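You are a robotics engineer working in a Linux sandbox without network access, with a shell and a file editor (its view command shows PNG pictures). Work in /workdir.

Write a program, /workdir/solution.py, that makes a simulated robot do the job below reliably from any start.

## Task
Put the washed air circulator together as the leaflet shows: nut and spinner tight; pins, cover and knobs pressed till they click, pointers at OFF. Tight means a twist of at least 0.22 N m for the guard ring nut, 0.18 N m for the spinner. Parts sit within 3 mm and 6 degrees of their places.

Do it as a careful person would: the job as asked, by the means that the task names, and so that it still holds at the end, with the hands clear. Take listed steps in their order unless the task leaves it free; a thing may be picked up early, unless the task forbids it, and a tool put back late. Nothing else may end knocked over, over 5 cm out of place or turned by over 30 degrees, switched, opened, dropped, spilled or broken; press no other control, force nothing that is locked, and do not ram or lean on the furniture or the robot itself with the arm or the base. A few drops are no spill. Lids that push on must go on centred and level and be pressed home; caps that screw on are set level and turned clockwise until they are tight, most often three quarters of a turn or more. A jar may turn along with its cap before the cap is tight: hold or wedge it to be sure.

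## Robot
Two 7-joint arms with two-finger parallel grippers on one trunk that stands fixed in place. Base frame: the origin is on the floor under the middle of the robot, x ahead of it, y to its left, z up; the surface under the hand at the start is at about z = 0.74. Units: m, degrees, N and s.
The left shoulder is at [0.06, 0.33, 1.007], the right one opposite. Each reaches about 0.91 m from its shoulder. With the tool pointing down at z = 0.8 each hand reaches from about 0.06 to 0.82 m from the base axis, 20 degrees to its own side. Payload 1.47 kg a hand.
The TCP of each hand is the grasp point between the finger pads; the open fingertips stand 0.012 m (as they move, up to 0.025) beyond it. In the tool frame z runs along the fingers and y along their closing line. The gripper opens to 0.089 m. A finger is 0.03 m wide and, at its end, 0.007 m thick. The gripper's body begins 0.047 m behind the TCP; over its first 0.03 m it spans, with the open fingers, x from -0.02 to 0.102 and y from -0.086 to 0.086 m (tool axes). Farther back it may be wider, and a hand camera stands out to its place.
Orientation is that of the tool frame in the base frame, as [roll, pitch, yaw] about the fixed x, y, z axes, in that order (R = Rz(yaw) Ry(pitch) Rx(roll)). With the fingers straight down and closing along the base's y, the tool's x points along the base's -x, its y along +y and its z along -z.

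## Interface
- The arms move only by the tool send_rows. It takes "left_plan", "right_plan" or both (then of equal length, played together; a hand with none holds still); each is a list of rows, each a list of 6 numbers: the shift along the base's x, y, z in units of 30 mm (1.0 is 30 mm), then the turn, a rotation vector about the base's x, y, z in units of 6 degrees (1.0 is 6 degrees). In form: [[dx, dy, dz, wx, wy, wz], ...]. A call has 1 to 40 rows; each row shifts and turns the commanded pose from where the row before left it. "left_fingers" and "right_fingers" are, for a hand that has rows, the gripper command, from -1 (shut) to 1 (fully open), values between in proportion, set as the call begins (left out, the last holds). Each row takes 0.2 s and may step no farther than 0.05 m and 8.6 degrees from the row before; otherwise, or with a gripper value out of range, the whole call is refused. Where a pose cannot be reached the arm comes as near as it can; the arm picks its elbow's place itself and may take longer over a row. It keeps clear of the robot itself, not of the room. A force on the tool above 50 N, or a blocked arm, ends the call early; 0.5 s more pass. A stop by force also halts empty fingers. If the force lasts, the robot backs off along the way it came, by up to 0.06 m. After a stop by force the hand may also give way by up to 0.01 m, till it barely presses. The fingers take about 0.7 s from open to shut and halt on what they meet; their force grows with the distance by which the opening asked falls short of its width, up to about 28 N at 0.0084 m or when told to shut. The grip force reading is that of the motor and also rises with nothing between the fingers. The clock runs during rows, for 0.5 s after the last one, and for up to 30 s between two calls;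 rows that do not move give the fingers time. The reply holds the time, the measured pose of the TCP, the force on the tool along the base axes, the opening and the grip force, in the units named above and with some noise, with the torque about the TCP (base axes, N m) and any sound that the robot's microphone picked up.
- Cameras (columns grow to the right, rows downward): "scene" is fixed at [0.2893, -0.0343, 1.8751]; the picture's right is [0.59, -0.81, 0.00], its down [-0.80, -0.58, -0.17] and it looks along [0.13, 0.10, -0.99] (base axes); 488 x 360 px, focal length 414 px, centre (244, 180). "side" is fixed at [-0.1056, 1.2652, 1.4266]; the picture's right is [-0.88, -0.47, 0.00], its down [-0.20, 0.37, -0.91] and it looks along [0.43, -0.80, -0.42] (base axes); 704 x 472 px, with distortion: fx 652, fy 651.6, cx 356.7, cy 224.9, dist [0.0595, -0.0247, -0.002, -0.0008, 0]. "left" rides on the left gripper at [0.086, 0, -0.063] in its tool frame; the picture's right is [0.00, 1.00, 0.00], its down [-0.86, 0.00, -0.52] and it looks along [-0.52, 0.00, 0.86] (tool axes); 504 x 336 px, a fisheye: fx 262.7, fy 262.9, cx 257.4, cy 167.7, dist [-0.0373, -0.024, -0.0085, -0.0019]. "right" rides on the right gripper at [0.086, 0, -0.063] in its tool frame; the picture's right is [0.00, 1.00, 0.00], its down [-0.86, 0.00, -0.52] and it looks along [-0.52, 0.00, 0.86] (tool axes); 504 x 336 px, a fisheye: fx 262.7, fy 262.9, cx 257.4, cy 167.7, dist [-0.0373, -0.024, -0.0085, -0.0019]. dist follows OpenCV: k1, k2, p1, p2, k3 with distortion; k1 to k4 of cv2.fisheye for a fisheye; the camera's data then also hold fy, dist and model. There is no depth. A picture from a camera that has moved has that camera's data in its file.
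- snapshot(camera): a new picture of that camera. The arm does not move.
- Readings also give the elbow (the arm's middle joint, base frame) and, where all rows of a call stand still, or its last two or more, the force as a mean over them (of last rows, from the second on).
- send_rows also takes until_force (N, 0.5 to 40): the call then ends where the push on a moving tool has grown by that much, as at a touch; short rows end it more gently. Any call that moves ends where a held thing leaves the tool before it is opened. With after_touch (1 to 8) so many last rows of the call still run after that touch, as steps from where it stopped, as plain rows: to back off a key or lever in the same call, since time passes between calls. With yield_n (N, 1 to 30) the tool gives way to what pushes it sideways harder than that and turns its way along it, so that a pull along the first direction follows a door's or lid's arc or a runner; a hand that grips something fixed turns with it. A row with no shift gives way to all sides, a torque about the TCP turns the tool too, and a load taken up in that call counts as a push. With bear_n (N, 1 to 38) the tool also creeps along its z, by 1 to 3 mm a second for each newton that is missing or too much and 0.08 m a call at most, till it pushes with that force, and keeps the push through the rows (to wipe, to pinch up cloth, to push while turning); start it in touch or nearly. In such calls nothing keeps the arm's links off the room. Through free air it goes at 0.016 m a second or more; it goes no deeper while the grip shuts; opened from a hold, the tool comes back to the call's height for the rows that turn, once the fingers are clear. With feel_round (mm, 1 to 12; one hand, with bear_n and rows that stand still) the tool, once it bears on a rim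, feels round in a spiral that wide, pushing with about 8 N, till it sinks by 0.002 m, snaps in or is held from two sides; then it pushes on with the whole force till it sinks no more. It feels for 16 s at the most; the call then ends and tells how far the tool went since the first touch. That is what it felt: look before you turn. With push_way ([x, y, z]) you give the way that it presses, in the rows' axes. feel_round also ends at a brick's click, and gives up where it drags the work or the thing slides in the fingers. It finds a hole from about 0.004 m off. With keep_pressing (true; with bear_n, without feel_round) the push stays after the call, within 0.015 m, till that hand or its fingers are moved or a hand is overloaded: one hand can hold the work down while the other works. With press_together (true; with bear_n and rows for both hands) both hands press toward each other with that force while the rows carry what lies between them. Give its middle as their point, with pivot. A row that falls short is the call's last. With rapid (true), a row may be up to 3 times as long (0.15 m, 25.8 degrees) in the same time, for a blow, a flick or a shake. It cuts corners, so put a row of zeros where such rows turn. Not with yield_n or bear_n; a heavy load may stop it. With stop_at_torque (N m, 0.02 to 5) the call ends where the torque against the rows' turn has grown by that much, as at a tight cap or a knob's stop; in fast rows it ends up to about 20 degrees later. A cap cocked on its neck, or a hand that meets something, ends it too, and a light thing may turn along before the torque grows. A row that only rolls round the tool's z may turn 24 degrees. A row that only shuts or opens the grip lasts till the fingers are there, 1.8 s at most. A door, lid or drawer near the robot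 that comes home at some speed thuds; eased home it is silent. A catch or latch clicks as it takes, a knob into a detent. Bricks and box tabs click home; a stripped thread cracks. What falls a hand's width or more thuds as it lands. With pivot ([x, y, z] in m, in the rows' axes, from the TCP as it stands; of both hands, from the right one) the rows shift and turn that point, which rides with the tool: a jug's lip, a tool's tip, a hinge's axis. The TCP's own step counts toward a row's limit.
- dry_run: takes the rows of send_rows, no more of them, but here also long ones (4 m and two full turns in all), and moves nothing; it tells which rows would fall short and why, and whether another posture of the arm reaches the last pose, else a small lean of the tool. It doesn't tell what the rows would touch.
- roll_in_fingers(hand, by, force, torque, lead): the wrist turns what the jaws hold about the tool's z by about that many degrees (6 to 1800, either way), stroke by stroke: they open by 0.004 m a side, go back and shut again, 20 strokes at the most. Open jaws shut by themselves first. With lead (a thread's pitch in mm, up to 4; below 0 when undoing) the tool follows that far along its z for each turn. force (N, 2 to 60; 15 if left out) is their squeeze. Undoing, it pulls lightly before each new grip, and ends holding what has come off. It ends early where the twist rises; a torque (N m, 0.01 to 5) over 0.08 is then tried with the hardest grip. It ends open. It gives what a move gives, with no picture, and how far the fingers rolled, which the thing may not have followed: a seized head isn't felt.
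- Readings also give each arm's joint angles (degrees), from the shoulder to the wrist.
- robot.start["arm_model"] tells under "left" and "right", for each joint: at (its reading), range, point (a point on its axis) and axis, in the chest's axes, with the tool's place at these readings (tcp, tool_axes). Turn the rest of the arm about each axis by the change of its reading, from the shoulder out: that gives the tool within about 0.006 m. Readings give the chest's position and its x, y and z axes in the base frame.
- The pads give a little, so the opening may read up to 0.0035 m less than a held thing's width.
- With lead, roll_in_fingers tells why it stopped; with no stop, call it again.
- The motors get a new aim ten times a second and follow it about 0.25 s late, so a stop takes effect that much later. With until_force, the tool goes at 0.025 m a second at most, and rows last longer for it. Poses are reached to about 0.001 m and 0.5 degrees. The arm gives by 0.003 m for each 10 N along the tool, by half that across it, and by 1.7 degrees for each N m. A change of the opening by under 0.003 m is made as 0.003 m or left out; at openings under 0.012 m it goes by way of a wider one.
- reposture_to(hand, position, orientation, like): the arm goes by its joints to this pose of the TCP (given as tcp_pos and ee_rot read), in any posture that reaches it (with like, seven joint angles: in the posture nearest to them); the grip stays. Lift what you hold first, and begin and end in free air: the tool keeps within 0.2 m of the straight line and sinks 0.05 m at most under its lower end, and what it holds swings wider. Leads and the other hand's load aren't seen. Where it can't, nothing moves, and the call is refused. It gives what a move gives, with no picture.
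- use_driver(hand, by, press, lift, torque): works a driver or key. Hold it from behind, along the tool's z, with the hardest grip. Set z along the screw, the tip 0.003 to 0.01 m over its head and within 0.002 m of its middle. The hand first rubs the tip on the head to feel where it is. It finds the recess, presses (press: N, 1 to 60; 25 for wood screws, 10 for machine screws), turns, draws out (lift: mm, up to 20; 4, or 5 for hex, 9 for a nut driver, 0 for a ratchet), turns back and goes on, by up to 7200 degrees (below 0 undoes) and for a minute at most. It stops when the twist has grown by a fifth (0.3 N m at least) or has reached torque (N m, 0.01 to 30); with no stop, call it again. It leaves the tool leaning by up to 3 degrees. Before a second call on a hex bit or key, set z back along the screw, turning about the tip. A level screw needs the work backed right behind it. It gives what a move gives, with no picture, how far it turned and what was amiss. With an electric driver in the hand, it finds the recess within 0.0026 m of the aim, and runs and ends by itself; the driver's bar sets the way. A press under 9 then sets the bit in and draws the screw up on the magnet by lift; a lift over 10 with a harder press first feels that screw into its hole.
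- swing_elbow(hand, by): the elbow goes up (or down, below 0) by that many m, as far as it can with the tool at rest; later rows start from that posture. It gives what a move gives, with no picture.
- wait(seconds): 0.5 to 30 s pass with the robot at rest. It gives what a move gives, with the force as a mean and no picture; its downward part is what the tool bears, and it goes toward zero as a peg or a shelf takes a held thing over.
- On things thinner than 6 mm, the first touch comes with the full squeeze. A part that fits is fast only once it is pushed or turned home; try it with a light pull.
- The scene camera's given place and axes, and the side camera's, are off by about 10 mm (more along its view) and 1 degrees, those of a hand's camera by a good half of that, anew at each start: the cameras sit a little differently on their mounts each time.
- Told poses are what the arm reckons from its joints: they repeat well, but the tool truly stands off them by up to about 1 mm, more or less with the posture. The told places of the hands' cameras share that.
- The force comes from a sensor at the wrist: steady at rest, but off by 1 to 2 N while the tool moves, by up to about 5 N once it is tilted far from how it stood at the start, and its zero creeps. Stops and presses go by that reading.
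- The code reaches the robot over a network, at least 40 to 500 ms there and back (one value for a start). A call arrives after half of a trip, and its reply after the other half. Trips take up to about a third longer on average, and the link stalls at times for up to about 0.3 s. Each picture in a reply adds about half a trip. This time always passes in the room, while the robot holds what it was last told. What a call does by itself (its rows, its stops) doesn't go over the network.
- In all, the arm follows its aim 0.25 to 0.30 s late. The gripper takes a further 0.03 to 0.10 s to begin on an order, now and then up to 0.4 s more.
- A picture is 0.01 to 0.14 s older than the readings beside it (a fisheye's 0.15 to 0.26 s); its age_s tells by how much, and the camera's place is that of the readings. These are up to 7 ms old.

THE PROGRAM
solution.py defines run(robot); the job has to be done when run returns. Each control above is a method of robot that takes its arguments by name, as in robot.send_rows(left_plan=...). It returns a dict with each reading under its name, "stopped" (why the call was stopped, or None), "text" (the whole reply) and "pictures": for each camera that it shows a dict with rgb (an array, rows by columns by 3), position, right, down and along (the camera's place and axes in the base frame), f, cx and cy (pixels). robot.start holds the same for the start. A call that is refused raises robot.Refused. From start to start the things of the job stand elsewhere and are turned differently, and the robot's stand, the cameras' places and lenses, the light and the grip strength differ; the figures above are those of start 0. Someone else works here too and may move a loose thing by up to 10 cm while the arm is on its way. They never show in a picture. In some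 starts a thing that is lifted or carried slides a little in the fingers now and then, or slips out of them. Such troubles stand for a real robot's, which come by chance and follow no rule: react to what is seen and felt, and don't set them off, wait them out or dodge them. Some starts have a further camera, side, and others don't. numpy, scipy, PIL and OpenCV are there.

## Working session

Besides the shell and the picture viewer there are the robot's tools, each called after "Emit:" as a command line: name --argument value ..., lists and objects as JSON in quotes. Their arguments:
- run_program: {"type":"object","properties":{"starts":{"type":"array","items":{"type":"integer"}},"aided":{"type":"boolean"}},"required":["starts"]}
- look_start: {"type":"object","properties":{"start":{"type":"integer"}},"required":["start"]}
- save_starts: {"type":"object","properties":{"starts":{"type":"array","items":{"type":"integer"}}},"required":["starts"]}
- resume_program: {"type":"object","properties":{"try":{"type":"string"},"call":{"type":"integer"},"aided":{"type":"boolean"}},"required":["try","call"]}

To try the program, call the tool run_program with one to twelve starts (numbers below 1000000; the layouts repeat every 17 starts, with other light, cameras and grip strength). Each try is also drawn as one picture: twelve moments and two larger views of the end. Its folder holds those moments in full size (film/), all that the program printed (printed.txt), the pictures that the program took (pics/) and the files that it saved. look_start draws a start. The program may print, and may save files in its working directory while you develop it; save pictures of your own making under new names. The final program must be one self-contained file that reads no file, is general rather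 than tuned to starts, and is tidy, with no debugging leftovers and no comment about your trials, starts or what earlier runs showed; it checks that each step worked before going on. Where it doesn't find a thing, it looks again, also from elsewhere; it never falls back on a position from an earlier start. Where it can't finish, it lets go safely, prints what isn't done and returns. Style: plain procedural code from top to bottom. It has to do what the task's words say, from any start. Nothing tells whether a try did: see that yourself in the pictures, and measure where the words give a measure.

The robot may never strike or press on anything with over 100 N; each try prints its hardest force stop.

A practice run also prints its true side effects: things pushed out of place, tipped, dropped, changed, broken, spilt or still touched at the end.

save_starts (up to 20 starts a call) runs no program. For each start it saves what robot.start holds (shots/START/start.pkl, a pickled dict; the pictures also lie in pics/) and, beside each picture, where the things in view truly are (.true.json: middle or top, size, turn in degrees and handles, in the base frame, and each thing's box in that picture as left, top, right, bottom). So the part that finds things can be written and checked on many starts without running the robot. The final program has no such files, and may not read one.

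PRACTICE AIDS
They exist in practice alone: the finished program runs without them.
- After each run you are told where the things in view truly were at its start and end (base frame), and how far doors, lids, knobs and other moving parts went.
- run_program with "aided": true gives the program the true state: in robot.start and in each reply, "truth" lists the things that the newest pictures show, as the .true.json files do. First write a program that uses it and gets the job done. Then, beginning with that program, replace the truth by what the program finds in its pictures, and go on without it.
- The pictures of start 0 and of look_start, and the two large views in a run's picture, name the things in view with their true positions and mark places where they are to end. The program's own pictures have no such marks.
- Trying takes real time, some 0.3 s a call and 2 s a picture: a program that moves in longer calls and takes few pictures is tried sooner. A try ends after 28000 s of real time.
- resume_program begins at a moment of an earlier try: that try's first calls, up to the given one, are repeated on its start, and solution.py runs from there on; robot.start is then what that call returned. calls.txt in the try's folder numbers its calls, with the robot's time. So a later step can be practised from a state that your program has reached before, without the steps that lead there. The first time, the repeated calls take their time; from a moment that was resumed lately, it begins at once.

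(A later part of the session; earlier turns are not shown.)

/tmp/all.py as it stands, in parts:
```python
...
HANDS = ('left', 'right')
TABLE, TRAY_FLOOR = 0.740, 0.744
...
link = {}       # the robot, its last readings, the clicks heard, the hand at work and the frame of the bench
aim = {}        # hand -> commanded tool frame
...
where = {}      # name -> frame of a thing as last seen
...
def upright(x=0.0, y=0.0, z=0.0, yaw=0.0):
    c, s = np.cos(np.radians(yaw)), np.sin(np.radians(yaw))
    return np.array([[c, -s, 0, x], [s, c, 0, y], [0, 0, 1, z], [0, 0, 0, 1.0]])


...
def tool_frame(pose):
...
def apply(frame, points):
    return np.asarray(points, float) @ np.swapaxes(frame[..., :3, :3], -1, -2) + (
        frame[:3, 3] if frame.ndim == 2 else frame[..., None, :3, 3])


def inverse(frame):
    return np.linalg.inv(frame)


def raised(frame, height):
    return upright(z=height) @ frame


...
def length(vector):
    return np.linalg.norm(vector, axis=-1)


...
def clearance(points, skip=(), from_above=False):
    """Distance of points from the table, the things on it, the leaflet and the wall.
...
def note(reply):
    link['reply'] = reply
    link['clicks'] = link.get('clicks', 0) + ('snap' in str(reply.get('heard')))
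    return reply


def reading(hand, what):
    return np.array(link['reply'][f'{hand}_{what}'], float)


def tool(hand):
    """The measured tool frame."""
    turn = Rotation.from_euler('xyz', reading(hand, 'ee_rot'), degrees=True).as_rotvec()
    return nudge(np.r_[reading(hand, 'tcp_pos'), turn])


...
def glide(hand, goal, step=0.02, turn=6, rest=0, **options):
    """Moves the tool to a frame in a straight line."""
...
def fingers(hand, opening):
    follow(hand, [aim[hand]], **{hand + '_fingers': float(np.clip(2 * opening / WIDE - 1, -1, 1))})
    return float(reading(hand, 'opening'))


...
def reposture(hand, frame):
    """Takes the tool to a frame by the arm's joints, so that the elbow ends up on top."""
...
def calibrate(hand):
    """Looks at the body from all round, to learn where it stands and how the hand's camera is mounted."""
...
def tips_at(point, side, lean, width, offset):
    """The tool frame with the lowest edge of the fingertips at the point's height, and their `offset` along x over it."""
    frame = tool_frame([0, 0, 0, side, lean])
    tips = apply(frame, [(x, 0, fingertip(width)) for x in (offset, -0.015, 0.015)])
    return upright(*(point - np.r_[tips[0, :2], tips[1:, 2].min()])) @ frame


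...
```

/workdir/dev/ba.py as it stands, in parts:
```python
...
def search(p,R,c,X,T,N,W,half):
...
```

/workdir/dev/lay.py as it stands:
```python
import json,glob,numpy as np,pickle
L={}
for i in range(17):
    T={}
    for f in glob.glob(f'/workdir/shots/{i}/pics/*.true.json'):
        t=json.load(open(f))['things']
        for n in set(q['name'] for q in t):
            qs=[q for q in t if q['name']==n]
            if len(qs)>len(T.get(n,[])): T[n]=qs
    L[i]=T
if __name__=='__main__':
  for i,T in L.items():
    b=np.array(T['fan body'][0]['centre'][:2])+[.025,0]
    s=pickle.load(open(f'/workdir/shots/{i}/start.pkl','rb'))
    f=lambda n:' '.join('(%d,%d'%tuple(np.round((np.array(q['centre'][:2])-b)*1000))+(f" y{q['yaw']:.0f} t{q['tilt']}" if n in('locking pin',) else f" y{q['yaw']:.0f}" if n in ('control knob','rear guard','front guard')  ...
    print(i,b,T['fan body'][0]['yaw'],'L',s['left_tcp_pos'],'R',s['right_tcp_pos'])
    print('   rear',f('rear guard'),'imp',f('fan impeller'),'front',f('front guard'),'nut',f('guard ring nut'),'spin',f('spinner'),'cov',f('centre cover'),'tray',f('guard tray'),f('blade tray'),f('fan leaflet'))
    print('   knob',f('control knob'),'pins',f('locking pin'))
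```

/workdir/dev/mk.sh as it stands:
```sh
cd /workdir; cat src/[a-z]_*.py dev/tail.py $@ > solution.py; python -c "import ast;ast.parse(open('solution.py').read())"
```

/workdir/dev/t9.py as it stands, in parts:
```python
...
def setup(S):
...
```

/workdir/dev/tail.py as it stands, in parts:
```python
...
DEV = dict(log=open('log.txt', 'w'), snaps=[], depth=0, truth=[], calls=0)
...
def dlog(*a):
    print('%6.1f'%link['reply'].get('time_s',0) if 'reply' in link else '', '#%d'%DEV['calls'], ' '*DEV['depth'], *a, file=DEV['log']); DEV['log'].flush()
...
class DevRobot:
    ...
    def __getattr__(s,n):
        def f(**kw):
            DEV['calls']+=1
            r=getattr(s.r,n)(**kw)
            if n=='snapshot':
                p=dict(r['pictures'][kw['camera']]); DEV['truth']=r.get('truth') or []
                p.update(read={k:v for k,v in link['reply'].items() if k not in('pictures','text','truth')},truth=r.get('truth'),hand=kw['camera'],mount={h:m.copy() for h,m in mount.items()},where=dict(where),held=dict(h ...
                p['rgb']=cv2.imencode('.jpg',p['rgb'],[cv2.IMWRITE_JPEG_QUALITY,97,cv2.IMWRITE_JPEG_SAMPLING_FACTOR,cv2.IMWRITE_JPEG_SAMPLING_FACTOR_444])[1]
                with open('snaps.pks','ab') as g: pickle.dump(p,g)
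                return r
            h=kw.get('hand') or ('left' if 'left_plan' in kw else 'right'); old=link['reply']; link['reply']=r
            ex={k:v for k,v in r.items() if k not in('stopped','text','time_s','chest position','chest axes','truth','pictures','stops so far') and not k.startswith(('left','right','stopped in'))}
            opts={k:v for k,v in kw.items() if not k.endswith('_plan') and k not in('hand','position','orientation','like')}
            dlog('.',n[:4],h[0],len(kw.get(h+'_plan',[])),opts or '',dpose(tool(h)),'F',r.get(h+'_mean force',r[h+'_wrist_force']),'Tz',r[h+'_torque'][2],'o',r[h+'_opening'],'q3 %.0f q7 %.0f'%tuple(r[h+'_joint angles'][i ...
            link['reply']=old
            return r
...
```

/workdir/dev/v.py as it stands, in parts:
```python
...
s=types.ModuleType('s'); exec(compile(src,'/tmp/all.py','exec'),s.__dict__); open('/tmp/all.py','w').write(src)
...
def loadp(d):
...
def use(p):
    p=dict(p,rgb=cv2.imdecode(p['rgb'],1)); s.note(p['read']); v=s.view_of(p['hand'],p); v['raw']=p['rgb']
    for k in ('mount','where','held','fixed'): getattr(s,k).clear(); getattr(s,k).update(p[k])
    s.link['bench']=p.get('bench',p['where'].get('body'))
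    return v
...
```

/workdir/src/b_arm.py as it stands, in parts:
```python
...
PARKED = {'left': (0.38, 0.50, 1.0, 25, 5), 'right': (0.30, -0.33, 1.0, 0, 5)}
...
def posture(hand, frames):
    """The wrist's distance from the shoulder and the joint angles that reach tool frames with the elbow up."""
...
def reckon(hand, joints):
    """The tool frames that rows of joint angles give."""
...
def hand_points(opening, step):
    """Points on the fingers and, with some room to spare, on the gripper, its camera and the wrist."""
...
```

```bash
cd /workdir/runs; sed -n 1274,1312p 025_start5/log.txt | cut -c1-150; grep -n "stopped on its way" 025_start5/log.txt | head -2
```

```text
1954.1 #1038    > insert right 0.003 0.0015
1957.3 #1039     . send r 8  (0.5103 -0.2553 1.0106 s0 l56) F [-1.8, -0.2, -2.4] Tz 0.06 o 0.0135 q3 12 q7 -51 ey -0.333  
1964.0 #1041     . send r 24  (0.7113 0.2154 1.0093 s44 l56) F [-2.0, 0.4, -1.8] Tz -0.14 o 0.0135 q3 -11 q7 -28 ey -0.145  
1965.8 #1042     . send r 4  (0.7113 0.2148 0.9402 s44 l56) F [-1.5, 0.6, -2.2] Tz -0.14 o 0.0135 q3 -4 q7 -34 ey -0.142  
1965.8 #1042     > regard right
1965.8 #1043      fit pin moved [ 0.2 -0.2  0.5] share 0.67 err [ 0.  -1.3  0.4] true [0.719, 0.223, 0.911] yaw 86.0/-46 tilt 0/0
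1965.8 #1043      fit pin moved [ 0.2 -0.2  4.5] share 0.67 err [ 0.  -1.3  0.4] true [0.719, 0.223, 0.911] yaw 86.0/-46 tilt 0/0
1965.8 #1043      fit pin moved [ 0.2 -0.2  8.5] share 0.67 err [ 0.  -1.3  0.4] true [0.719, 0.223, 0.911] yaw 86.0/-46 tilt 0/0
1965.8 #1043       in hand [-29.7   0.2  32.5] err [-0.2 -1.1 -0.1] true [0.719, 0.223, 0.911] yaw 86.0/-46 tilt 0/0
1968.2 #1044     . send r 3 {'until_force': 6} (0.7114 0.2153 0.9310 s44 l56) F [-1.94, -0.14, -1.7] Tz -0.09 o 0.0135 q3 -3 q7 -35 ey -0.142  
1969.7 #1045     . send r 2  (0.7113 0.2155 0.9321 s44 l56) F [-1.9, 0.1, -1.8] Tz -0.12 o 0.0135 q3 -3 q7 -35 ey -0.142  
1971.1 #1046     . send r 2  (0.7113 0.2155 0.9320 s44 l56) F [-1.98, 0.11, -1.82] Tz -0.14 o 0.0135 q3 -3 q7 -35 ey -0.142  
1972.4 #1047     . send r 2  (0.7113 0.2152 0.9298 s44 l56) F [-1.8, 0.0, -1.8] Tz -0.12 o 0.0135 q3 -3 q7 -35 ey -0.141  
1974.0 #1048     . send r 2  (0.7114 0.2153 0.9286 s44 l56) F [-1.4, 1.0, 1.1] Tz -0.15 o 0.0135 q3 -4 q7 -34 ey -0.141  
1975.4 #1049     . send r 2  (0.7116 0.2154 0.9284 s44 l56) F [-3.3, -0.9, 1.8] Tz -0.17 o 0.0135 q3 -4 q7 -34 ey -0.140  
1976.8 #1050     . send r 2  (0.7117 0.2154 0.9283 s44 l56) F [-3.1, -0.7, 3.6] Tz -0.18 o 0.0135 q3 -4 q7 -34 ey -0.140  
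1976.8 #1050     > regard right
1976.8 #1051      fit pin moved [ 0.1 -0.1  1.6] share 0.58 err [ 0.2 -0.9  1.5] true [0.719, 0.223, 0.899] yaw 86.0/-46 tilt 1/1
1976.8 #1051      fit pin moved [ 0.2 -0.1  5.4] share 0.58 err [ 0.2 -0.9  1.4] true [0.719, 0.223, 0.899] yaw 86.0/-46 tilt 1/1
1976.8 #1051      fit pin moved [ 0.2 -0.1  9.3] share 0.58 err [ 0.3 -0.8  1.2] true [0.719, 0.223, 0.899] yaw 86.0/-46 tilt 1/1
1976.8 #1051       in hand [-29.7   0.2  32.5] err [ 0.1 -0.8 -0.1] true [0.719, 0.223, 0.899] yaw 86.0/-46 tilt 1/1
1976.8 #1051     > caught right
1979.2 #1052      . send r 3  (0.7102 0.2173 0.9290 s44 l56) F [-1.88, 0.15, -1.68] Tz -0.14 o 0.0135 q3 -4 q7 -33 ey -0.139  
1980.8 #1053      . send r 3  (0.7130 0.2144 0.9295 s44 l56) F [-2.1, 0.28, -1.97] Tz -0.13 o 0.0135 q3 -4 q7 -34 ey -0.141  
1982.5 #1054      . send r 3  (0.7124 0.2158 0.9292 s44 l55) F [-2.08, 0.01, -2.11] Tz -0.1 o 0.0135 q3 -4 q7 -33 ey -0.140  
1983.9 #1055     . send r 2  (0.7122 0.2160 0.9304 s44 l55) F [-2.3, -0.1, -2.0] Tz -0.13 o 0.0135 q3 -4 q7 -33 ey -0.140  
1985.4 #1056     . send r 2  (0.7128 0.2161 0.9296 s44 l56) F [-2.1, 0.2, -1.8] Tz -0.14 o 0.0135 q3 -3 q7 -34 ey -0.141  
1986.8 #1057     . send r 2  (0.7126 0.2164 0.9288 s44 l56) F [-1.4, 1.0, -0.2] Tz -0.14 o 0.0135 q3 -4 q7 -34 ey -0.140  
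1988.2 #1058     . send r 2  (0.7124 0.2163 0.9279 s44 l55) F [-2.9, -0.3, 2.2] Tz -0.16 o 0.0135 q3 -4 q7 -33 ey -0.139  
1989.6 #1059     . send r 2  (0.7126 0.2168 0.9286 s44 l56) F [-1.8, -0.6, -0.6] Tz -0.07 o 0.0135 q3 -4 q7 -34 ey -0.140  
1991.0 #1060     . send r 2  (0.7113 0.2169 0.9287 s44 l56) F [-1.6, -0.4, -1.3] Tz -0.06 o 0.0135 q3 -3 q7 -34 ey -0.140  
1992.5 #1061     . send r 2  (0.7116 0.2170 0.9285 s44 l56) F [-1.6, 0.7, 1.1] Tz -0.15 o 0.0135 q3 -4 q7 -33 ey -0.140  
1993.9 #1062     . send r 2  (0.7115 0.2170 0.9287 s44 l56) F [-1.1, 0.4, 2.4] Tz -0.09 o 0.0135 q3 -4 q7 -34 ey -0.140  
1995.3 #1063     . send r 2  (0.7113 0.2167 0.9292 s44 l56) F [-1.4, 0.4, -1.1] Tz -0.11 o 0.0135 q3 -5 q7 -37 ey -0.137  
1996.8 #1064     . send r 2  (0.7098 0.2161 0.9295 s44 l56) F [-2.0, 0.3, -2.2] Tz -0.15 o 0.0135 q3 -4 q7 -37 ey -0.138  
1998.1 #1065     . send r 2  (0.7106 0.2159 0.9290 s44 l56) F [-1.3, 1.5, 0.9] Tz -0.17 o 0.0135 q3 -5 q7 -36 ey -0.137  
1999.5 #1066     . send r 2  (0.7107 0.2158 0.9286 s44 l56) F [-2.6, 0.3, 2.5] Tz -0.17 o 0.0135 q3 -6 q7 -36 ey -0.137  
2000.8 #1067     . send r 2  (0.7108 0.2164 0.9293 s44 l56) F [-1.9, 0.2, -1.5] Tz -0.13 o 0.0135 q3 -5 q7 -36 ey -0.137  
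2002.2 #1068     . send r 2  (0.7103 0.2154 0.9295 s44 l56) F [-2.0, 0.9, -1.8] Tz -0.2 o 0.0135 q3 -4 q7 -37 ey -0.138  
1996:2944.3 #1660     ! insert Setback('the right arm was stopped on its way: out of reach')
1997:2944.3 #1660    ! bring Setback('the right arm was stopped on its way: out of reach')
```

```bash
cd /workdir/dev; cat > t37.py <<'EOF'
from t9 import *
P=loadp('25:5'); v=use(P[1051])
for pose in ((0.7113,0.2153,0.9286,44,56),):
    F=s.tool_frame(pose); pts=s.hand_points(0.0136,0.003); c=s.clearance(s.apply(F,pts),['pin 3'],True); i=np.argsort(c)[:6]
    print(c[i]*1000); print(pts[i]*1000); loc=s.apply(s.inverse(s.where['front guard'])@F,pts[i]); print(np.c_[s.length(loc[:,:2]),loc[:,2]]*1000)
im=v['raw']; cv2.imwrite('/tmp/a.png',cv2.resize(im,None,fx=2,fy=2)[::-1,::-1,::-1])
EOF
python t37.py; cd ../runs; sed -n 1985,1997p 025_start5/log.txt | cut -c1-330;  grep -n -v " \. " 025_start12/log.txt | sed -n '/fit_pin pin 3/,$p' | grep -v "fit pin moved\|> regard\|! fit_pin\|! stand_up\|! bring" | cut -c1-190 | head -70
```

```text
[5.49 6.46 6.46 7.07 7.27 7.53]
[[-15.    22.41   4.26]
 [-15.    23.64   1.26]
 [-15.     6.8    1.26]
 [-15.    17.49  16.26]
 [-12.    22.41   4.26]
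 [-15.     6.8    4.26]]
[[79.49 37.78]
 [76.97 39.46]
 [79.11 39.46]
 [89.72 31.07]
 [81.17 40.27]
 [81.53 37.78]]
2928.4 #1652      . send r 2  (0.5134 -0.2547 0.7928 s0 l48) F [-2.3, 0.2, -1.7] Tz 0.03 o 0.0216 q3 0 q7 1 ey -0.275  
2929.8 #1653      . send r 2  (0.5133 -0.2549 0.7920 s0 l48) F [-2.5, 0.6, -1.4] Tz -0.02 o 0.0216 q3 0 q7 1 ey -0.275  
2931.2 #1654      . send r 2  (0.5132 -0.2547 0.7906 s0 l48) F [-2.6, 0.0, -1.7] Tz 0.04 o 0.0216 q3 0 q7 1 ey -0.275  
2932.6 #1655      . send r 1 {'right_fingers': -1.0} (0.5130 -0.2547 0.7905 s0 l48) F [-2.56, 0.04, -1.69] Tz 0.03 o 0.0135 q3 0 q7 1 ey -0.275  
2932.6 #1655     > regard right
2932.6 #1656      fit pin moved [-0.1  0.1  0. ] share 0.67 err [-0.2 -0.6 -0.5] true [0.522, -0.254, 0.761] yaw 45.0/-90 tilt 0/0
2932.6 #1656       in hand [-26.3  -0.2  35.7] err [-0.2 -0.6 -0.5] true [0.522, -0.254, 0.761] yaw 45.0/-90 tilt 0/0
2935.7 #1657     . send r 6  (0.5125 -0.2550 0.8205 s0 l48) F [-2.0, 0.0, -2.0] Tz 0.04 o 0.0135 q3 -0 q7 -1 ey -0.284  
2935.7 #1657    > insert right 0.003 0.0015
2938.7 #1658     . send r 8  (0.5135 -0.2542 1.0110 s0 l48) F [-2.5, 0.2, -1.6] Tz 0.03 o 0.0135 q3 2 q7 -108 ey -0.334  
2944.3 #1660     . send r 24  (0.6929 0.0599 1.0101 s33 l48) F [-2.5, 0.0, -1.6] Tz -0.11 o 0.0135 q3 66 q7 -161 ey -0.195  
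2944.3 #1660     ! insert Setback('the right arm was stopped on its way: out of reach')
2944.3 #1660    ! bring Setback('the right arm was stopped on its way: out of reach')
1211:1396.4 #952  > fit_pin pin 3
1212:1396.4 #952   > find pin 3
1213:1396.4 #952    > survey right 0
1222:1409.5 #962     fit tray moved [0.  0.3 0. ] share 0.99 err [ 0.2 -0.4  0. ] true [0.64, -0.195, 0.75] yaw -90.0/-90 tilt 0/0
1223:1409.5 #962      seen cover(-75,-169) pin 3(-179,-356)
1224:1409.5 #962   > study_pins pin 3
1231:1421.0 #971      pin 3 err [ 0.1 -0.   0. ] true [0.502, -0.256, 0.751] yaw -9.0/77 tilt 91/90
1232:1421.0 #971   > stand_up pin 3
1233:1421.0 #971    choose pin 3 cost 17.47 right (0.5075 -0.2329 0.7706 s-103 l62) (0.5392 -0.2102 0.7913 s15 l-28)
1234:1421.0 #971    > lay_out pin 3
1235:1421.0 #971     > any_grip right pin 3
1236:1421.0 #971       grip (0.4958 -0.2479 0.7810 s-13 l-10) (0.014, np.float64(0.018014381958527025)) crowd 0.27967263186882957 strain 0.09192455843317937
1241:1433.8 #975     > grasp right pin 3 0.014 0.0015 0.002
1268:1464.2 #1001     > let_go right
1272:1468.1 #1004    > study_pins pin 3
1281:1479.7 #1015       pin 3 err [-0.5  0.1  0. ] true [0.616, -0.263, 0.751] yaw 99.0/-174 tilt 91/90
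1282:1479.7 #1015    choose pin 3 cost 0.95 right (0.5941 -0.2654 0.7718 s6 l57) (0.5411 -0.3053 0.7890 s-0 l-33)
1283:1479.7 #1015    > pick right pin 3
1287:1485.0 #1019     fit pin 3 moved [ 0.2 -0.2  0. ] share 0.89 err [-0.3 -0.1  0. ] true [0.616, -0.263, 0.751] yaw 99.0/-174 tilt 91/90
1288:1485.0 #1019     > grasp right pin 3 0.014
1299:1494.4 #1028       in hand [ 2.4 -0.  41.2] err [ 0.2 -0.1  0. ] true [0.616, -0.263, 0.751] yaw 99.0/-173 tilt 91/90
1301:1496.3 #1029    > insert right 0.006 0.0025
1310:1503.1 #1034       in hand [ 3.6 -0.1 43.1] err [-0.3  0.2  0.9] true [0.52, -0.305, 0.782] yaw 27.0/-270 tilt 1/1
1319:1511.7 #1042    > let_go right
1323:1515.5 #1045   > study_pins pin 3
1332:1528.1 #1056      pin 3 err [-0.3 -0.2  0.5] true [0.521, -0.305, 0.76] yaw 27.0/-90 tilt 0/0
1333:1528.1 #1056   > bring pin 3 0.003 0.0015
1334:1528.1 #1056    choose pin 3 cost 1.39 right (0.5122 -0.3075 0.7911 s15 l48) (0.7121 0.1696 0.9261 s45 l48)
1335:1528.1 #1056    > locate right
1341:1539.5 #1063     fit front guard moved [-0.  -1.   0.7] share 0.65 err [ 0.6 -0.3  0.7] true [0.66, 0.09, 0.903] yaw -90.0/-91 tilt 0/0
1342:1539.5 #1063    > pick right pin 3
1346:1544.9 #1067     fit pin 3 moved [ 0. -0.  0.] share 0.83 err [-0.3 -0.3  0.5] true [0.521, -0.305, 0.76] yaw 27.0/-90 tilt 0/0
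1347:1544.9 #1067     > grasp right pin 3 0.014
1358:1554.1 #1076       in hand [-26.   -0.4  35.6] err [-0.1  0.6 -0.5] true [0.521, -0.305, 0.761] yaw 27.0/-90 tilt 0/0
1360:1556.0 #1077    > insert right 0.003 0.0015
1363:1563.3 #1080     ! insert Setback('the right arm was stopped on its way: out of reach')
1366:1563.3 #1080  > recover
1367:1563.3 #1080   > put_back right
1369:1564.7 #1081    ! put_back Setback('the right hand was stopped as it rose: None')
1370:1564.7 #1081   ! recover Setback('the right hand was stopped as it rose: None')
1371:1564.7 #1081  > recover
1372:1564.7 #1081   > put_back right
1374:1566.0 #1082    ! put_back Setback('the right hand was stopped as it rose: None')
1375:1566.0 #1082   ! recover Setback('the right hand was stopped as it rose: None')
1376:1566.0 #1082  > recover
1377:1566.0 #1082   > put_back right
1379:1567.2 #1083    ! put_back Setback('the right hand was stopped as it rose: None')
1380:1567.2 #1083   ! recover Setback('the right hand was stopped as it rose: None')
1381:1567.2 #1083  > recover
1382:1567.2 #1083   > put_back right
1384:1568.2 #1084    ! put_back Setback('the right hand was stopped as it rose: None')
1385:1568.2 #1084   ! recover Setback('the right hand was stopped as it rose: None')
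1386:1568.2 #1084  > recover
1387:1568.2 #1084   > put_back right
1389:1569.4 #1085    ! put_back Setback('the right hand was stopped as it rose: None')
1390:1569.4 #1085   ! recover Setback('the right hand was stopped as it rose: None')
1391:1569.4 #1085  > recover
1392:1569.4 #1085   > put_back right
1394:1570.4 #1086    ! put_back Setback('the right hand was stopped as it rose: None')
1395:1570.4 #1086   ! recover Setback('the right hand was stopped as it rose: None')
1396:1570.4 #1086  > recover
1397:1570.4 #1086   > put_back right
1399:1571.4 #1087    ! put_back Setback('the right hand was stopped as it rose: None')
1400:1571.4 #1087   ! recover Setback('the right hand was stopped as it rose: None')
1401:1571.4 #1087  > recover
1402:1571.4 #1087   > put_back right
1404:1572.2 #1088    ! put_back Setback('the right hand was stopped as it rose: None')
1405:1572.2 #1088   ! recover Setback('the right hand was stopped as it rose: None')
1407:1577.2 #1089  > let_go right
```

View /tmp/a.png

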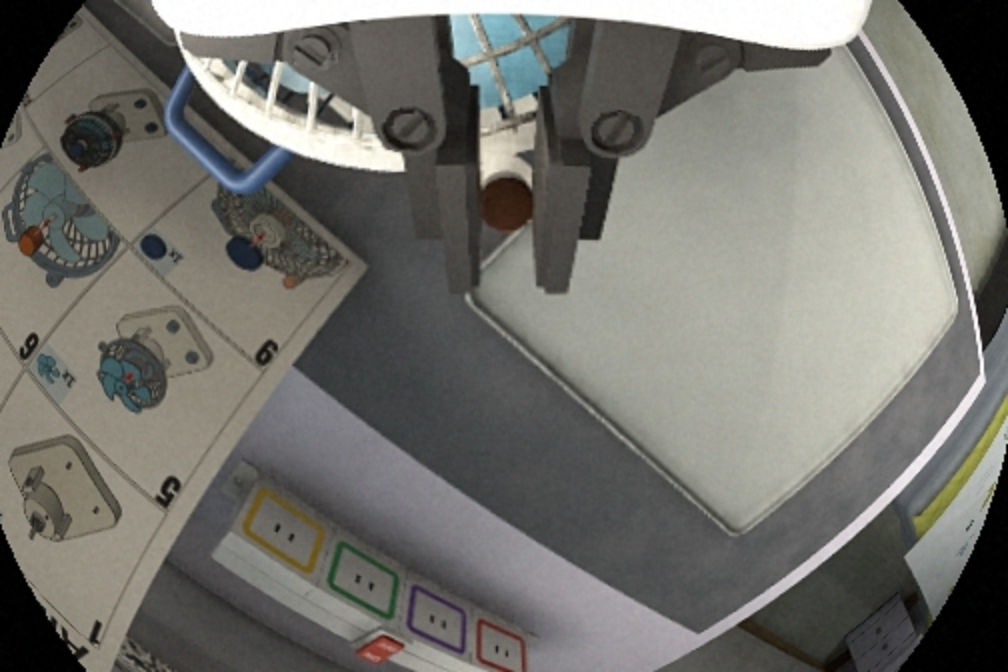

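```bash
cd /workdir/runs; for s in 12 8; do echo "=== $s"; for n in $(grep -n "held thing left\|arm was blocked" 025_start$s/log.txt | grep " \. " | cut -d: -f1); do sed -n "$((n-5)),$((n))p" 025_start$s/log.txt | sed 's/stopped in row//; s/; the commanded.*//' | cut -c1-200; echo; done; done
```

```text
=== 12
 939.9 #596       . send r 2  (0.6936 -0.2530 0.8159 s15 l24) F [-0.2, -0.1, -0.1] Tz 0.05 o 0.056 q3 2 q7 -17 ey -0.310  
 941.6 #597       . send r 1 {'right_fingers': -1.0} (0.6936 -0.2529 0.8159 s15 l24) F [0.06, -0.1, 0.2] Tz 0.05 o 0.0403 q3 2 q7 -17 ey -0.310  
 941.6 #597      > regard right
 941.6 #598       fit front guard moved [ 0.  -0.6  0.4] share 0.73 err [ 0.2 -0.9  0.5] true [0.683, -0.253, 0.771] yaw -90.0/-90 tilt 0/0
 941.6 #598        in hand [-30.6   0.6  64.6] err [ 0.2 -0.9  0.5] true [0.683, -0.253, 0.771] yaw -90.0/-90 tilt 0/0
 943.5 #599      . send r 6  (0.6934 -0.2529 0.8458 s15 l24) F [0.0, -0.2, 0.2] Tz 0.05 o 0.0 q3 1 q7 -16 ey -0.311  6 (right hand): the held thing left the tool

 977.8 #624      > regard right
 977.8 #625       fit front guard moved [ 0.4 -0.7  0.7] share 0.72 err [ 0.3 -0.4  0.8] true [0.683, -0.254, 0.771] yaw -90.0/-90 tilt 0/0
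 977.8 #625        in hand [-29.5   0.4  65.2] err [ 0.3 -0.4  0.8] true [0.683, -0.254, 0.771] yaw -90.0/-90 tilt 0/0
 979.8 #626      . send r 6  (0.6922 -0.2538 0.8465 s15 l24) F [0.1, -0.2, -0.9] Tz 0.05 o 0.0403 q3 3 q7 -16 ey -0.315  
 979.8 #626     > insert right 0.005 0.002
 981.4 #627      . send r 7  (0.6917 -0.2538 0.9437 s15 l24) F [0.0, -0.4, 0.3] Tz 0.07 o 0.0 q3 2 q7 -14 ey -0.317  5 (right hand): the held thing left the tool

1261.6 #845     fit front guard moved [ 0.3 -0.2  0.5] share 0.74 err [ 0.7 -0.7  0.5] true [0.66, 0.091, 0.903] yaw -90.0/-90 tilt 0/0
1261.6 #845    > pick right pin 2
1263.2 #846     . send r 1 {'right_fingers': -0.5045045045045046} (0.6071 0.0990 0.9870 s-10 l37) F [-0.63, -0.16, 0.12] Tz 0.05 o 0.0216 q3 -0 q7 76 ey -0.192  
1264.2 #847     . send r 1  (0.6067 0.0985 0.9965 s-10 l37) F [-0.6, 0.1, 0.0] Tz 0.04 o 0.0216 q3 -0 q7 75 ey -0.194  
1267.3 #848     . repo r 0  (0.5142 -0.3068 0.9972 s15 l40) F [-0.2, 0.1, 0.3] Tz 0.03 o 0.0216 q3 -2 q7 -36 ey -0.338  
1269.3 #849     . send r 8  (0.5149 -0.3099 0.8669 s15 l40) F [-0.6, 0.0, 0.4] Tz 0.03 o 0.0216 q3 -81 q7 -63 ey -0.431  8 (right hand): the arm was blocked

=== 8
 530.2 #417      > regard left
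 530.2 #418       fit rear guard moved [-0.4  0.1  0.6] share 0.81 err [ 0.7 -0.5  1.1] true [0.477, 0.488, 0.764] yaw -90.0/-89 tilt 0/0
 530.2 #418        in hand [  0.7 -85.6  57.2] err [ 0.7 -0.5  1.1] true [0.477, 0.488, 0.764] yaw -90.0/-89 tilt 0/0
 532.3 #419      . send l 6  (0.4311 0.4130 0.8314 s-30 l-0) F [-0.5, -0.1, -1.3] Tz 0.01 o 0.0076 q3 -1 q7 -42 ey 0.338  
 532.3 #419     > insert left 0.018 0.002
 534.7 #420      . send l 7  (0.4309 0.4127 0.9749 s-30 l-0) F [-0.1, -0.2, -0.7] Tz 0.01 o 0.0 q3 -1 q7 -42 ey 0.323  7 (left hand): the held thing left the tool

 583.8 #455      > regard left
 583.8 #456       fit rear guard moved [0.5 1.2 0.9] share 0.72 err [ 2.2 -0.5  1.4] true [0.455, 0.458, 0.764] yaw -109.0/-108 tilt 0/0
 583.8 #456        in hand [ 1.1 85.2 56.1] err [ 2.2 -0.5  1.4] true [0.455, 0.458, 0.764] yaw -109.0/-108 tilt 0/0
 585.8 #457      . send l 6  (0.4355 0.5428 0.8313 s11 l0) F [-0.5, -0.3, -1.6] Tz 0.0 o 0.0076 q3 -2 q7 -19 ey 0.368  
 585.8 #457     > insert left 0.018 0.002
 587.8 #458      . send l 7  (0.4345 0.5420 0.9695 s11 l0) F [-0.8, -0.4, -0.9] Tz 0.01 o 0.0 q3 -3 q7 -18 ey 0.338  7 (left hand): the held thing left the tool
```

```bash
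cd /workdir/dev; cat > wild.py <<'EOF'
import re,sys,glob
def short(l): return re.sub(r' +',' ',re.sub(r' F .* q3 ',' q3 ',l.strip().split(' ',1)[1]))[:75]
for d in sorted(glob.glob(f'/workdir/runs/{sys.argv[1]}_start*'),key=lambda d:int(d.split('start')[1])):
    last=0; was=False; step=''; prev={}
    for l in open(d+'/log.txt'):
        m=re.search(r'> (fit_\w+ .*|calibrate.*)',l)
        if m: step=m.group(1).split(' ',1)[1]
        m=re.search(r'#(\d+)',l)
        if not m: continue
        n=int(m.group(1)); q=re.search(r'\. \w+ (\w) .*q3 (-?\d+) q7 (-?\d+)',l)
        if 'REFUSED' in l: print(d.split('start')[1],l.strip()[:330])
        if q:
            h=q.group(1); wild=abs(int(q.group(2)))>25
            if wild and not was and 'stop_at' not in l: print(d.split('start')[1],'wild',step,'|',short(prev.get(h,'x x')),'|',short(l))
            was=wild; prev[h]=l
        last=n
EOF
python wild.py 025 | cut -c1-200; cat > t38.py <<'EOF'
from t9 import *
setup(9)
for pose in [(0.462,-0.214,z,0,40) for z in (0.79,0.84,0.89,0.94,1.0)]+[(0.514,-0.307,z,15,40) for z in (0.79,0.84,0.89,0.94,1.0)]+[(0.4546,-0.1582,0.8327,54,52),(0.3923,-0.1526,0.8335,41,4),(0.3464,-0.1536,0.8334,32,-32),(0.3385,-0.155,0.8326,30,-39),(0.436,-0.194,0.832,-1,57),(0.4585,-0.1989,0.8325,5,21),(0.5103,-0.2553,1.0106,0,56),(0.7113,0.2154,1.0093,44,56)]:
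    sp,q=s.posture('right',s.tool_frame(pose)); print(pose,'%.3f'%sp,q.round())
print(s.link['robot'].start['arm_model']['right']['range'])
EOF
python t38.py
```

```text
0 wild pin 1 | #659 . send r 2 (0.4546 -0.1582 0.8327 s54 l52) q3 2 q7 4 ey -0.348 | #661 . send r 8 (0.3923 -0.1526 0.8335 s41 l4) q3 -26 q7 154 ey -0.240
0 wild pin 3 | #1073 . send r 2 (0.5084 -0.1451 0.8310 s53 l57) q3 2 q7 6 ey -0.348 | #1075 . send r 10 (0.4052 -0.2152 0.8316 s30 l1) q3 -38 q7 151 ey -0.241
2 wild knob 2 | #194 . send l 1 (0.5141 0.0458 0.8474 s-106 l1) q3 4 q7 -73 ey 0.254 | #195 . repo l 0 (0.4786 0.0673 0.8481 s-43 l34) q3 49 q7 5 ey 0.333
2 wild pin 3 | #1036 . send r 2 (0.4360 -0.1938 0.8320 s-1 l57) q3 1 q7 8 ey -0.212 | #1038 . send r 6 (0.4585 -0.1989 0.8325 s5 l21) q3 -92 q7 -26 ey -0.203
2 wild pin 3 | #1182 . repo r 0 (0.4619 -0.2148 0.9665 s-0 l40) q3 0 q7 52 ey -0.354 | #1183 . send r 7 (0.4620 -0.2128 0.8372 s-0 l40) q3 39 q7 139 ey -0.310
4 wild pin 3 | #1232 . repo r 0 (0.4653 -0.2132 0.9671 s-1 l40) q3 2 q7 55 ey -0.351 | #1233 . send r 7 (0.4666 -0.2128 0.8361 s-1 l40) q3 33 q7 136 ey -0.314
5 wild pin 3 | #1658 . send r 8 (0.5135 -0.2542 1.0110 s0 l48) q3 2 q7 -108 ey -0.334 | #1660 . send r 24 (0.6929 0.0599 1.0101 s33 l48) q3 66 q7 -161 ey -0.195
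7 wild pin 3 | #1050 . repo r 0 (0.4606 -0.2129 0.9671 s29 l32) q3 -1 q7 -30 ey -0.355 | #1051 . send r 7 (0.4598 -0.2122 0.8374 s29 l32) q3 -72 q7 -70 ey -0.378
9 wild spinner | #587 . send l 17 {'stop_at_torque': 0.12} (0.7200 0.0903 0.9213 s-80 l8) q3 | #588 . send l 1 {'left_fingers': -0.05405405405405406} (0.7202 0.0908 0.920
12 wild pin 2 | #848 . repo r 0 (0.5142 -0.3068 0.9972 s15 l40) q3 -2 q7 -36 ey -0.338 | #849 . send r 8 (0.5149 -0.3099 0.8669 s15 l40) q3 -81 q7 -63 ey -0.431 sto
12 wild pin 3 | #1081 . send r 4 (0.7012 0.0384 1.0206 s38 l49) q3 -23 q7 157 ey -0.209 | #1082 . send r 4 (0.6999 0.0372 1.0258 s38 l49) q3 -27 q7 156 ey -0.210
14 wild spinner | #600 . send l 17 {'stop_at_torque': 0.12} (0.7200 0.0910 0.9218 s-80 l8) q3 | #601 . send l 1 {'left_fingers': -0.05405405405405406} (0.7191 0.0893 0.921
16 wild left | x | #1 . send r 5 (0.4988 -0.2322 1.1198 s-180 l-0) q3 -53 q7 -162 ey -0.356
(0.462, -0.214, 0.79, 0, 40) 0.231 [ 32.  17.   0. 162.  32. -39.  -0.]
(0.462, -0.214, 0.84, 0, 40) 0.235 [ 37.   4.   0. 161.  51. -30. -18.]
(0.462, -0.214, 0.89, 0, 40) 0.277 [ 40.  -4.   0. 153.  87. -25. -54.]
(0.462, -0.214, 0.94, 0, 40) 0.243 [ 13. -25.   0. 160. -54.  10.  63.]
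(0.462, -0.214, 1.0, 0, 40) 0.258 [ 17. -33.   0. 157. -33.  20.  45.]
(0.514, -0.307, 0.79, 15, 40) 0.260 [ -9.  19.   0. 157. -26. -36.   3.]
(0.514, -0.307, 0.84, 15, 40) 0.258 [-12.   7.   0. 157. -39. -27.  15.]
(0.514, -0.307, 0.89, 15, 40) 0.299 [-17.  -1.   0. 149. -80. -20.  54.]
(0.514, -0.307, 0.94, 15, 40) 0.276 [  8. -16.   0. 153.  55.   5. -60.]
(0.514, -0.307, 1.0, 15, 40) 0.283 [  3. -25.   0. 152.  28.  15. -36.]
(0.4546, -0.1582, 0.8327, 54, 52) 0.273 [ -6.  22.   0. 154. -64. -50.   6.]
(0.3923, -0.1526, 0.8335, 41, 4) 0.292 [ 28.  -7.   0. 150.   2.  33. -15.]
(0.3464, -0.1536, 0.8334, 32, -32) 0.410 [ 32.  12.   0. 125.  -0.  75.  -0.]
(0.3385, -0.155, 0.8326, 30, -39) 0.430 [ 32.  17.   0. 120.   1.  82.  -0.]
(0.436, -0.194, 0.832, -1, 57) 0.209 [ 45.  24.   0. 167.  42. -64.   9.]
(0.4585, -0.1989, 0.8325, 5, 21) 0.269 [ 16.  -4.   0. 155. -26.   9.  36.]
(0.5103, -0.2553, 1.0106, 0, 56) 0.279 [ 32. -17.   0. 153.  75. -27. -54.]
(0.7113, 0.2154, 1.0093, 44, 56) 0.609 [ 41.  50.   0.  64.  16.  11. -18.]
[[-175.0, 175.0], [-116.0, 118.0], [-175.0, 175.0], [-3.0, 181.0], [-175.0, 175.0], [-95.0, 178.0], [-175.0, 175.0]]
```

```bash
cd /workdir/dev; python - <<'EOF'
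t=open('tail.py').read()
t=t.replace("""            r=getattr(s.r,n)(**kw)
""","""            try: r=getattr(s.r,n)(**kw)
            except s.Refused as e:
                DEV['calls']-=1; dlog('REFUSED',n,np.array(kw.get('position',0))*1000,np.array(kw.get('like',0)).round(),'from',reading(kw.get('hand','right'),'joint angles').round(),str(e)[:300]); raise
""")
t=t.replace("""'q3 %.0f q7 %.0f'%tuple(r[h+'_joint angles'][i] for i in(2,6))""","""'q3 %.0f q7 %.0f q5 %.0f q6 %.0f'%tuple(r[h+'_joint angles'][i] for i in(2,6,4,5))""")
open('tail.py','w').write(t)
EOF
cat > e3.py <<'EOF'
def run(robot):
    link.update(robot=DevRobot(robot),hand='left'); note(robot.start); link['bench']=upright(0.72,0.09,TABLE)
    for h in HANDS: aim[h]=tool(h)
    def go(h,p):
        F=tool_frame(p); q0=reading(h,'joint angles'); q=posture(h,F)[1]
        Fs=reckon(h,np.linspace(q0,q,20))
        dlog('want',p,q.round(),'sink %.3f'%(min(Fs[0,2,3],Fs[-1,2,3])-Fs[:,2,3].min()))
        try: reposture(h,F); dlog('   got',reading(h,'joint angles').round())
        except robot.Refused: pass
    go('left',PARKED['left'])
    home=(0.45,-0.25,1.0,10,5)
    seqs=[[(0.4546,-0.1582,0.90,54,52),(0.4546,-0.1582,0.8327,54,52),(0.3923,-0.1526,0.8335,41,4),(0.3464,-0.1536,0.8334,32,-32)],
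          [(0.4546,-0.1582,0.88,54,52),(0.3923,-0.1526,0.88,41,4),(0.3464,-0.1536,0.88,32,-32)],
          [(0.436,-0.194,0.90,-1,57),(0.436,-0.194,0.85,-1,57),(0.4585,-0.1989,0.85,5,21),(0.47,-0.2,0.85,8,0),(0.49,-0.2086,0.85,15,-33)],
          [(0.462,-0.214,1.0,0,40),(0.462,-0.214,0.84,0,40),(0.462,-0.214,1.01,0,40),(0.6627,0.1708,1.01,45,40)],
          [(0.514,-0.307,1.0,15,40),(0.514,-0.307,0.84,15,40),(0.514,-0.307,0.93,15,40),(0.66,0.0,1.0,30,40)],
          [(0.5103,-0.2553,1.0106,0,56),(0.7113,0.2154,1.0093,44,56),(0.6,0.0,1.01,25,56),(0.7113,0.2154,1.0093,44,56)],
          [(0.5135,-0.2542,1.011,0,48),(0.6929,0.0599,1.0101,33,48),(0.7113,0.2154,1.0093,44,48)],
          [(0.30,-0.33,1.0,0,5),(0.24,-0.33,1.0,0,5),(0.22,-0.33,1.0,0,5),(0.7,0.0,1.0,30,30),(0.24,-0.33,1.0,0,5)]]
    for seq in seqs:
        dlog('-----'); go('right',home)
        for p in seq: go('right',p)
EOF
sh mk.sh dev/e3.py
```

```text
(no output)
```

Emit:
run_program --starts '[9]' --aided true

```text
start 9: the program ran to its end; ended at 89 s after 41 calls; force stops 0; side effects: none; picture: runs/026_start9/film.png
truly, at the start (base frame, m): fan body middle [0.695, 0.09, 0.82], turned -90.0 degrees; rear guard middle [0.727, 0.437, 0.764], turned -90.0 degrees; fan impeller middle [0.619, 0.291, 0.757], turned -90.0 degrees; front guard middle [0.733, -0.253, 0.771], turned -90.0 degrees; guard ring nut middle [0.795, -0.08, 0.751], turned -90.0 degrees; spinner middle [0.72, -0.08, 0.753], turned -90.0 degrees; centre cover middle [0.652, -0.116, 0.753], turned -135.0 degrees; locking pin middle [0.57, -0.215, 0.76], turned -90.0 degrees; locking pin middle [0.552, -0.247, 0.751], turned 42.0 degrees; locking pin middle [0.528, -0.361, 0.747], turned -139.0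 degrees; control knob middle [0.577, -0.08, 0.752], turned -90.0 degrees; control knob middle [0.577, -0.145, 0.752], turned -90.0 degrees; guard tray middle [0.69, -0.195, 0.75], turned -90.0 degrees
truly, at the end (base frame, m): fan body middle [0.695, 0.09, 0.82], turned -90.0 degrees; rear guard middle [0.727, 0.437, 0.764], turned -90.0 degrees; fan impeller middle [0.619, 0.291, 0.757], turned -90.0 degrees; front guard middle [0.733, -0.253, 0.771], turned -90.0 degrees; guard ring nut middle [0.795, -0.08, 0.751], turned -90.0 degrees; spinner middle [0.72, -0.08, 0.753], turned -90.0 degrees; centre cover middle [0.652, -0.116, 0.753], turned -135.0 degrees; locking pin middle [0.57, -0.215, 0.76], turned -90.0 degrees; locking pin middle [0.552, -0.247, 0.751], turned 42.0 degrees; locking pin middle [0.528, -0.361, 0.747], turned -139.0 degrees; control knob middle [0.577, -0.08, 0.752], turned -90.0 degrees; control knob middle [0.577, -0.145, 0.752], turned -90.0 degrees; blade tray middle [0.69, 0.375, 0.746], turned -90.0 degrees
truly, parts that move: socket bar switch turns from -6 (shut) to 6 (open) degrees: -6 at the start, -6 to -6 on the way, -6 at the end
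```

```bash
cd /workdir/runs; grep -v " \. " 026_start9/log.txt | cut -c1-420 | grep -v "0.45, -0.25"
```

```text
   0.0 #0  want (0.38, 0.5, 1.0, 25, 5) [-28. -26.   0. 138.   0.  63.  -3.] sink 0.000
   3.7 #1     got [-27. -26.  -1. 138.   0.  63.  -3.]
   3.7 #1  -----
   7.6 #2     got [ 10. -19.   2. 132.   0.  62.   1.]
   7.6 #2  want (0.4546, -0.1582, 0.9, 54, 52) [ -8.   8.   0. 151. -80. -45.  27.] sink 0.001
  10.6 #3     got [-12.   7.   4. 152. -79. -44.  26.]
  10.6 #3  want (0.4546, -0.1582, 0.8327, 54, 52) [ -6.  22.   0. 154. -64. -50.   6.] sink 0.000
  11.8 #4     got [ -7.  22.   1. 154. -63. -50.   5.]
  11.8 #4  want (0.3923, -0.1526, 0.8335, 41, 4) [ 28.  -7.   0. 150.   2.  33. -15.] sink 0.022
  14.2 #5     got [ 28.  -7.   0. 150.   2.  32. -15.]
  14.2 #5  want (0.3464, -0.1536, 0.8334, 32, -32) [ 32.  12.   0. 125.  -0.  75.  -0.] sink 0.009
  15.9 #6     got [ 30.  12.   2. 125.  -1.  75.   0.]
  15.9 #6  -----
  17.4 #7     got [ 12. -19.   0. 132.  -0.  62.   2.]
  17.4 #7  want (0.4546, -0.1582, 0.88, 54, 52) [ -7.  11.   0. 153. -73. -46.  18.] sink 0.002
  20.4 #8     got [ -5.  12.  -2. 153. -74. -47.  19.]
  20.4 #8  want (0.3923, -0.1526, 0.88, 41, 4) [ 28. -13.   0. 147.   2.  42. -15.] sink 0.010
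  22.9 #9     got [ 26. -13.   2. 147.   2.  42. -14.]
  22.9 #9  want (0.3464, -0.1536, 0.88, 32, -32) [ 32.   8.   0. 122.  -0.  82.  -0.] sink 0.008
  24.5 #10     got [ 27.   8.   4. 123.  -0.  82.   0.]
  24.5 #10  -----
  25.8 #11     got [ 12. -19.  -0. 132.  -0.  62.   2.]
  25.8 #11  want (0.436, -0.194, 0.9, -1, 57) [ 50.   3.   0. 168.  56. -51.  -9.] sink 0.013
  28.8 #12     got [ 38.   3.  12. 168.  57. -52. -10.]
  28.8 #12  want (0.436, -0.194, 0.85, -1, 57) [ 46.  18.   0. 168.  44. -61.   6.] sink 0.000
  29.9 #13     got [ 46.  18.   1. 167.  45. -61.   4.]
  29.9 #13  want (0.4585, -0.1989, 0.85, 5, 21) [ 18.  -7.   0. 155. -19.  13.  30.] sink 0.022
  32.2 #14     got [ 14.  -7.   3. 155. -18.  12.  30.]
  32.2 #14  want (0.47, -0.2, 0.85, 8, 0) [ 18.   3.   0. 135.   1.  42.   9.] sink 0.003
  33.6 #15     got [ 16.   3.   1. 135.   0.  43.  10.]
  33.6 #15  want (0.49, -0.2086, 0.85, 15, -33) [16. 30.  0. 95.  0. 88. -0.] sink 0.004
  35.2 #16     got [14. 30.  2. 95. -0. 88.  1.]
  35.2 #16  -----
  37.0 #17     got [ 12. -19.   0. 132.  -0.  62.   2.]
  37.0 #17  want (0.462, -0.214, 1.0, 0, 40) [ 17. -33.   0. 157. -33.  20.  45.] sink 0.003
  38.7 #18     got [ 16. -33.   1. 157. -32.  20.  44.]
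  38.7 #18  want (0.462, -0.214, 0.84, 0, 40) [ 37.   4.   0. 161.  51. -30. -18.] sink 0.000
  41.1 #19     got [ 30.   4.   6. 162.  51. -30. -18.]
  41.1 #19  want (0.462, -0.214, 1.01, 0, 40) [ 18. -34.   0. 156. -30.  22.  42.] sink 0.000
  43.5 #20     got [ 16. -34.   2. 157. -29.  21.  42.]
  43.5 #20  want (0.6627, 0.1708, 1.01, 45, 40) [ 39.  38.   0.  74.   8.  29. -12.] sink 0.000
  45.9 #21     got [ 39.  38.  -0.  74.   8.  28. -12.]
  45.9 #21  -----
  47.8 #22     got [ 12. -19.   0. 132.  -0.  62.   2.]
  47.8 #22  want (0.514, -0.307, 1.0, 15, 40) [  3. -25.   0. 152.  28.  15. -36.] sink 0.005
  49.5 #23     got [  5. -25.  -2. 152.  27.  15. -36.]
  49.5 #23  want (0.514, -0.307, 0.84, 15, 40) [-12.   7.   0. 157. -39. -27.  15.] sink 0.000
  51.7 #24     got [-12.   7.   1. 157. -38. -27.  14.]
  51.7 #24  want (0.514, -0.307, 0.93, 15, 40) [  9. -14.   0. 153.  62.   4. -66.] sink 0.000
  54.5 #25     got [ 11. -14.  -2. 153.  60.   4. -65.]
  54.5 #25  want (0.66, 0.0, 1.0, 30, 40) [ 29.  18.   0. 106.   2.  16.  -3.] sink 0.000
  56.5 #26     got [ 29.  18.  -1. 106.   3.  16.  -4.]
  56.5 #26  -----
  58.4 #27     got [ 13. -19.  -1. 132.  -1.  62.   2.]
  58.4 #27  want (0.5103, -0.2553, 1.0106, 0, 56) [ 32. -17.   0. 153.  75. -27. -54.] sink 0.000
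  60.9 #28     got [ 29. -17.   3. 153.  75. -26. -54.]
  60.9 #28  want (0.7113, 0.2154, 1.0093, 44, 56) [ 41.  50.   0.  64.  16.  11. -18.] sink 0.000
  63.4 #29     got [ 40.  50.   0.  64.  16.  11. -18.]
  63.4 #29  want (0.6, 0.0, 1.01, 25, 56) [ 34.   9.   0. 128.   1. -14.   6.] sink 0.000
  65.6 #30     got [ 69.  12. -32. 127.  29. -13. -16.]
  65.6 #30  want (0.7113, 0.2154, 1.0093, 44, 56) [ 41.  50.   0.  64.  16.  11. -18.] sink 0.000
  67.7 #31     got [ 40.  50.   0.  64.  16.  11. -18.]
  67.7 #31  -----
  70.0 #32     got [ 12. -19.  -0. 132.  -0.  62.   2.]
  70.0 #32  want (0.5135, -0.2542, 1.011, 0, 48) [  5. -25.   0. 154. -45.   5.  48.] sink 0.003
  71.9 #33     got [  3. -25.   1. 154. -46.   4.  49.]
  71.9 #33  want (0.6929, 0.0599, 1.0101, 33, 48) [32. 27.  0. 96.  5.  9. -6.] sink 0.000
  74.6 #34     got [32. 27.  0. 96.  5.  8. -6.]
  74.6 #34  want (0.7113, 0.2154, 1.0093, 44, 48) [40. 53.  0. 54.  7. 26. -9.] sink 0.000
  77.1 #35     got [39. 53.  1. 54.  6. 26. -8.]
  77.1 #35  -----
  79.4 #36     got [ 12. -19.  -0. 132.  -0.  62.   1.]
  79.4 #36  want (0.3, -0.33, 1.0, 0, 5) [ -0. -54.   0. 154.  -0.  75.  -0.] sink 0.000
  80.9 #37     got [  0. -55.  -0. 154.  -0.  75.  -0.]
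  80.9 #37  want (0.24, -0.33, 1.0, 0, 5) [ -0. -70.   0. 159.   0.  86.  -0.] sink 0.000
  82.0 #38     got [  0. -71.   0. 159.  -0.  86.   0.]
  82.0 #38  want (0.22, -0.33, 1.0, 0, 5) [ -0. -76.   0. 160.   0.  90.  -0.] sink 0.000
  83.0 #39     got [  0. -76.   0. 160.   0.  90.   0.]
  83.0 #39  want (0.7, 0.0, 1.0, 30, 30) [27. 28.  0. 85.  1. 37. -3.] sink 0.000
  85.8 #40     got [25. 29.  2. 84.  0. 37. -4.]
  85.8 #40  want (0.24, -0.33, 1.0, 0, 5) [ -0. -70.   0. 159.   0.  86.  -0.] sink 0.000
  88.5 #41     got [  0. -70.  -0. 159.  -0.  86.   0.]
```

```bash
cd /workdir/dev; python - <<'EOF'
t=open('e3.py').read()
t=t.replace("""    seqs=[""","""    go('right',home); G=tips_at(np.array([0.57,-0.215,0.747+0.016]),15,16,0.014,-0.012)
    fingers('right',0.024); glide('right',raised(G,0.04)); glide('right',G,step=0.005,rest=2); dlog('open',fingers('right',0)); glide('right',raised(G,0.1),step=0.01)
    seqs=[""")
t=t.replace("""        for p in seq: go('right',p)""","""        for p in seq: go('right',p)
    dlog('open',reading('right','opening'))""")
open('e3.py','w').write(t)
EOF
sh mk.sh dev/e3.py
```

```text
(no output)
```

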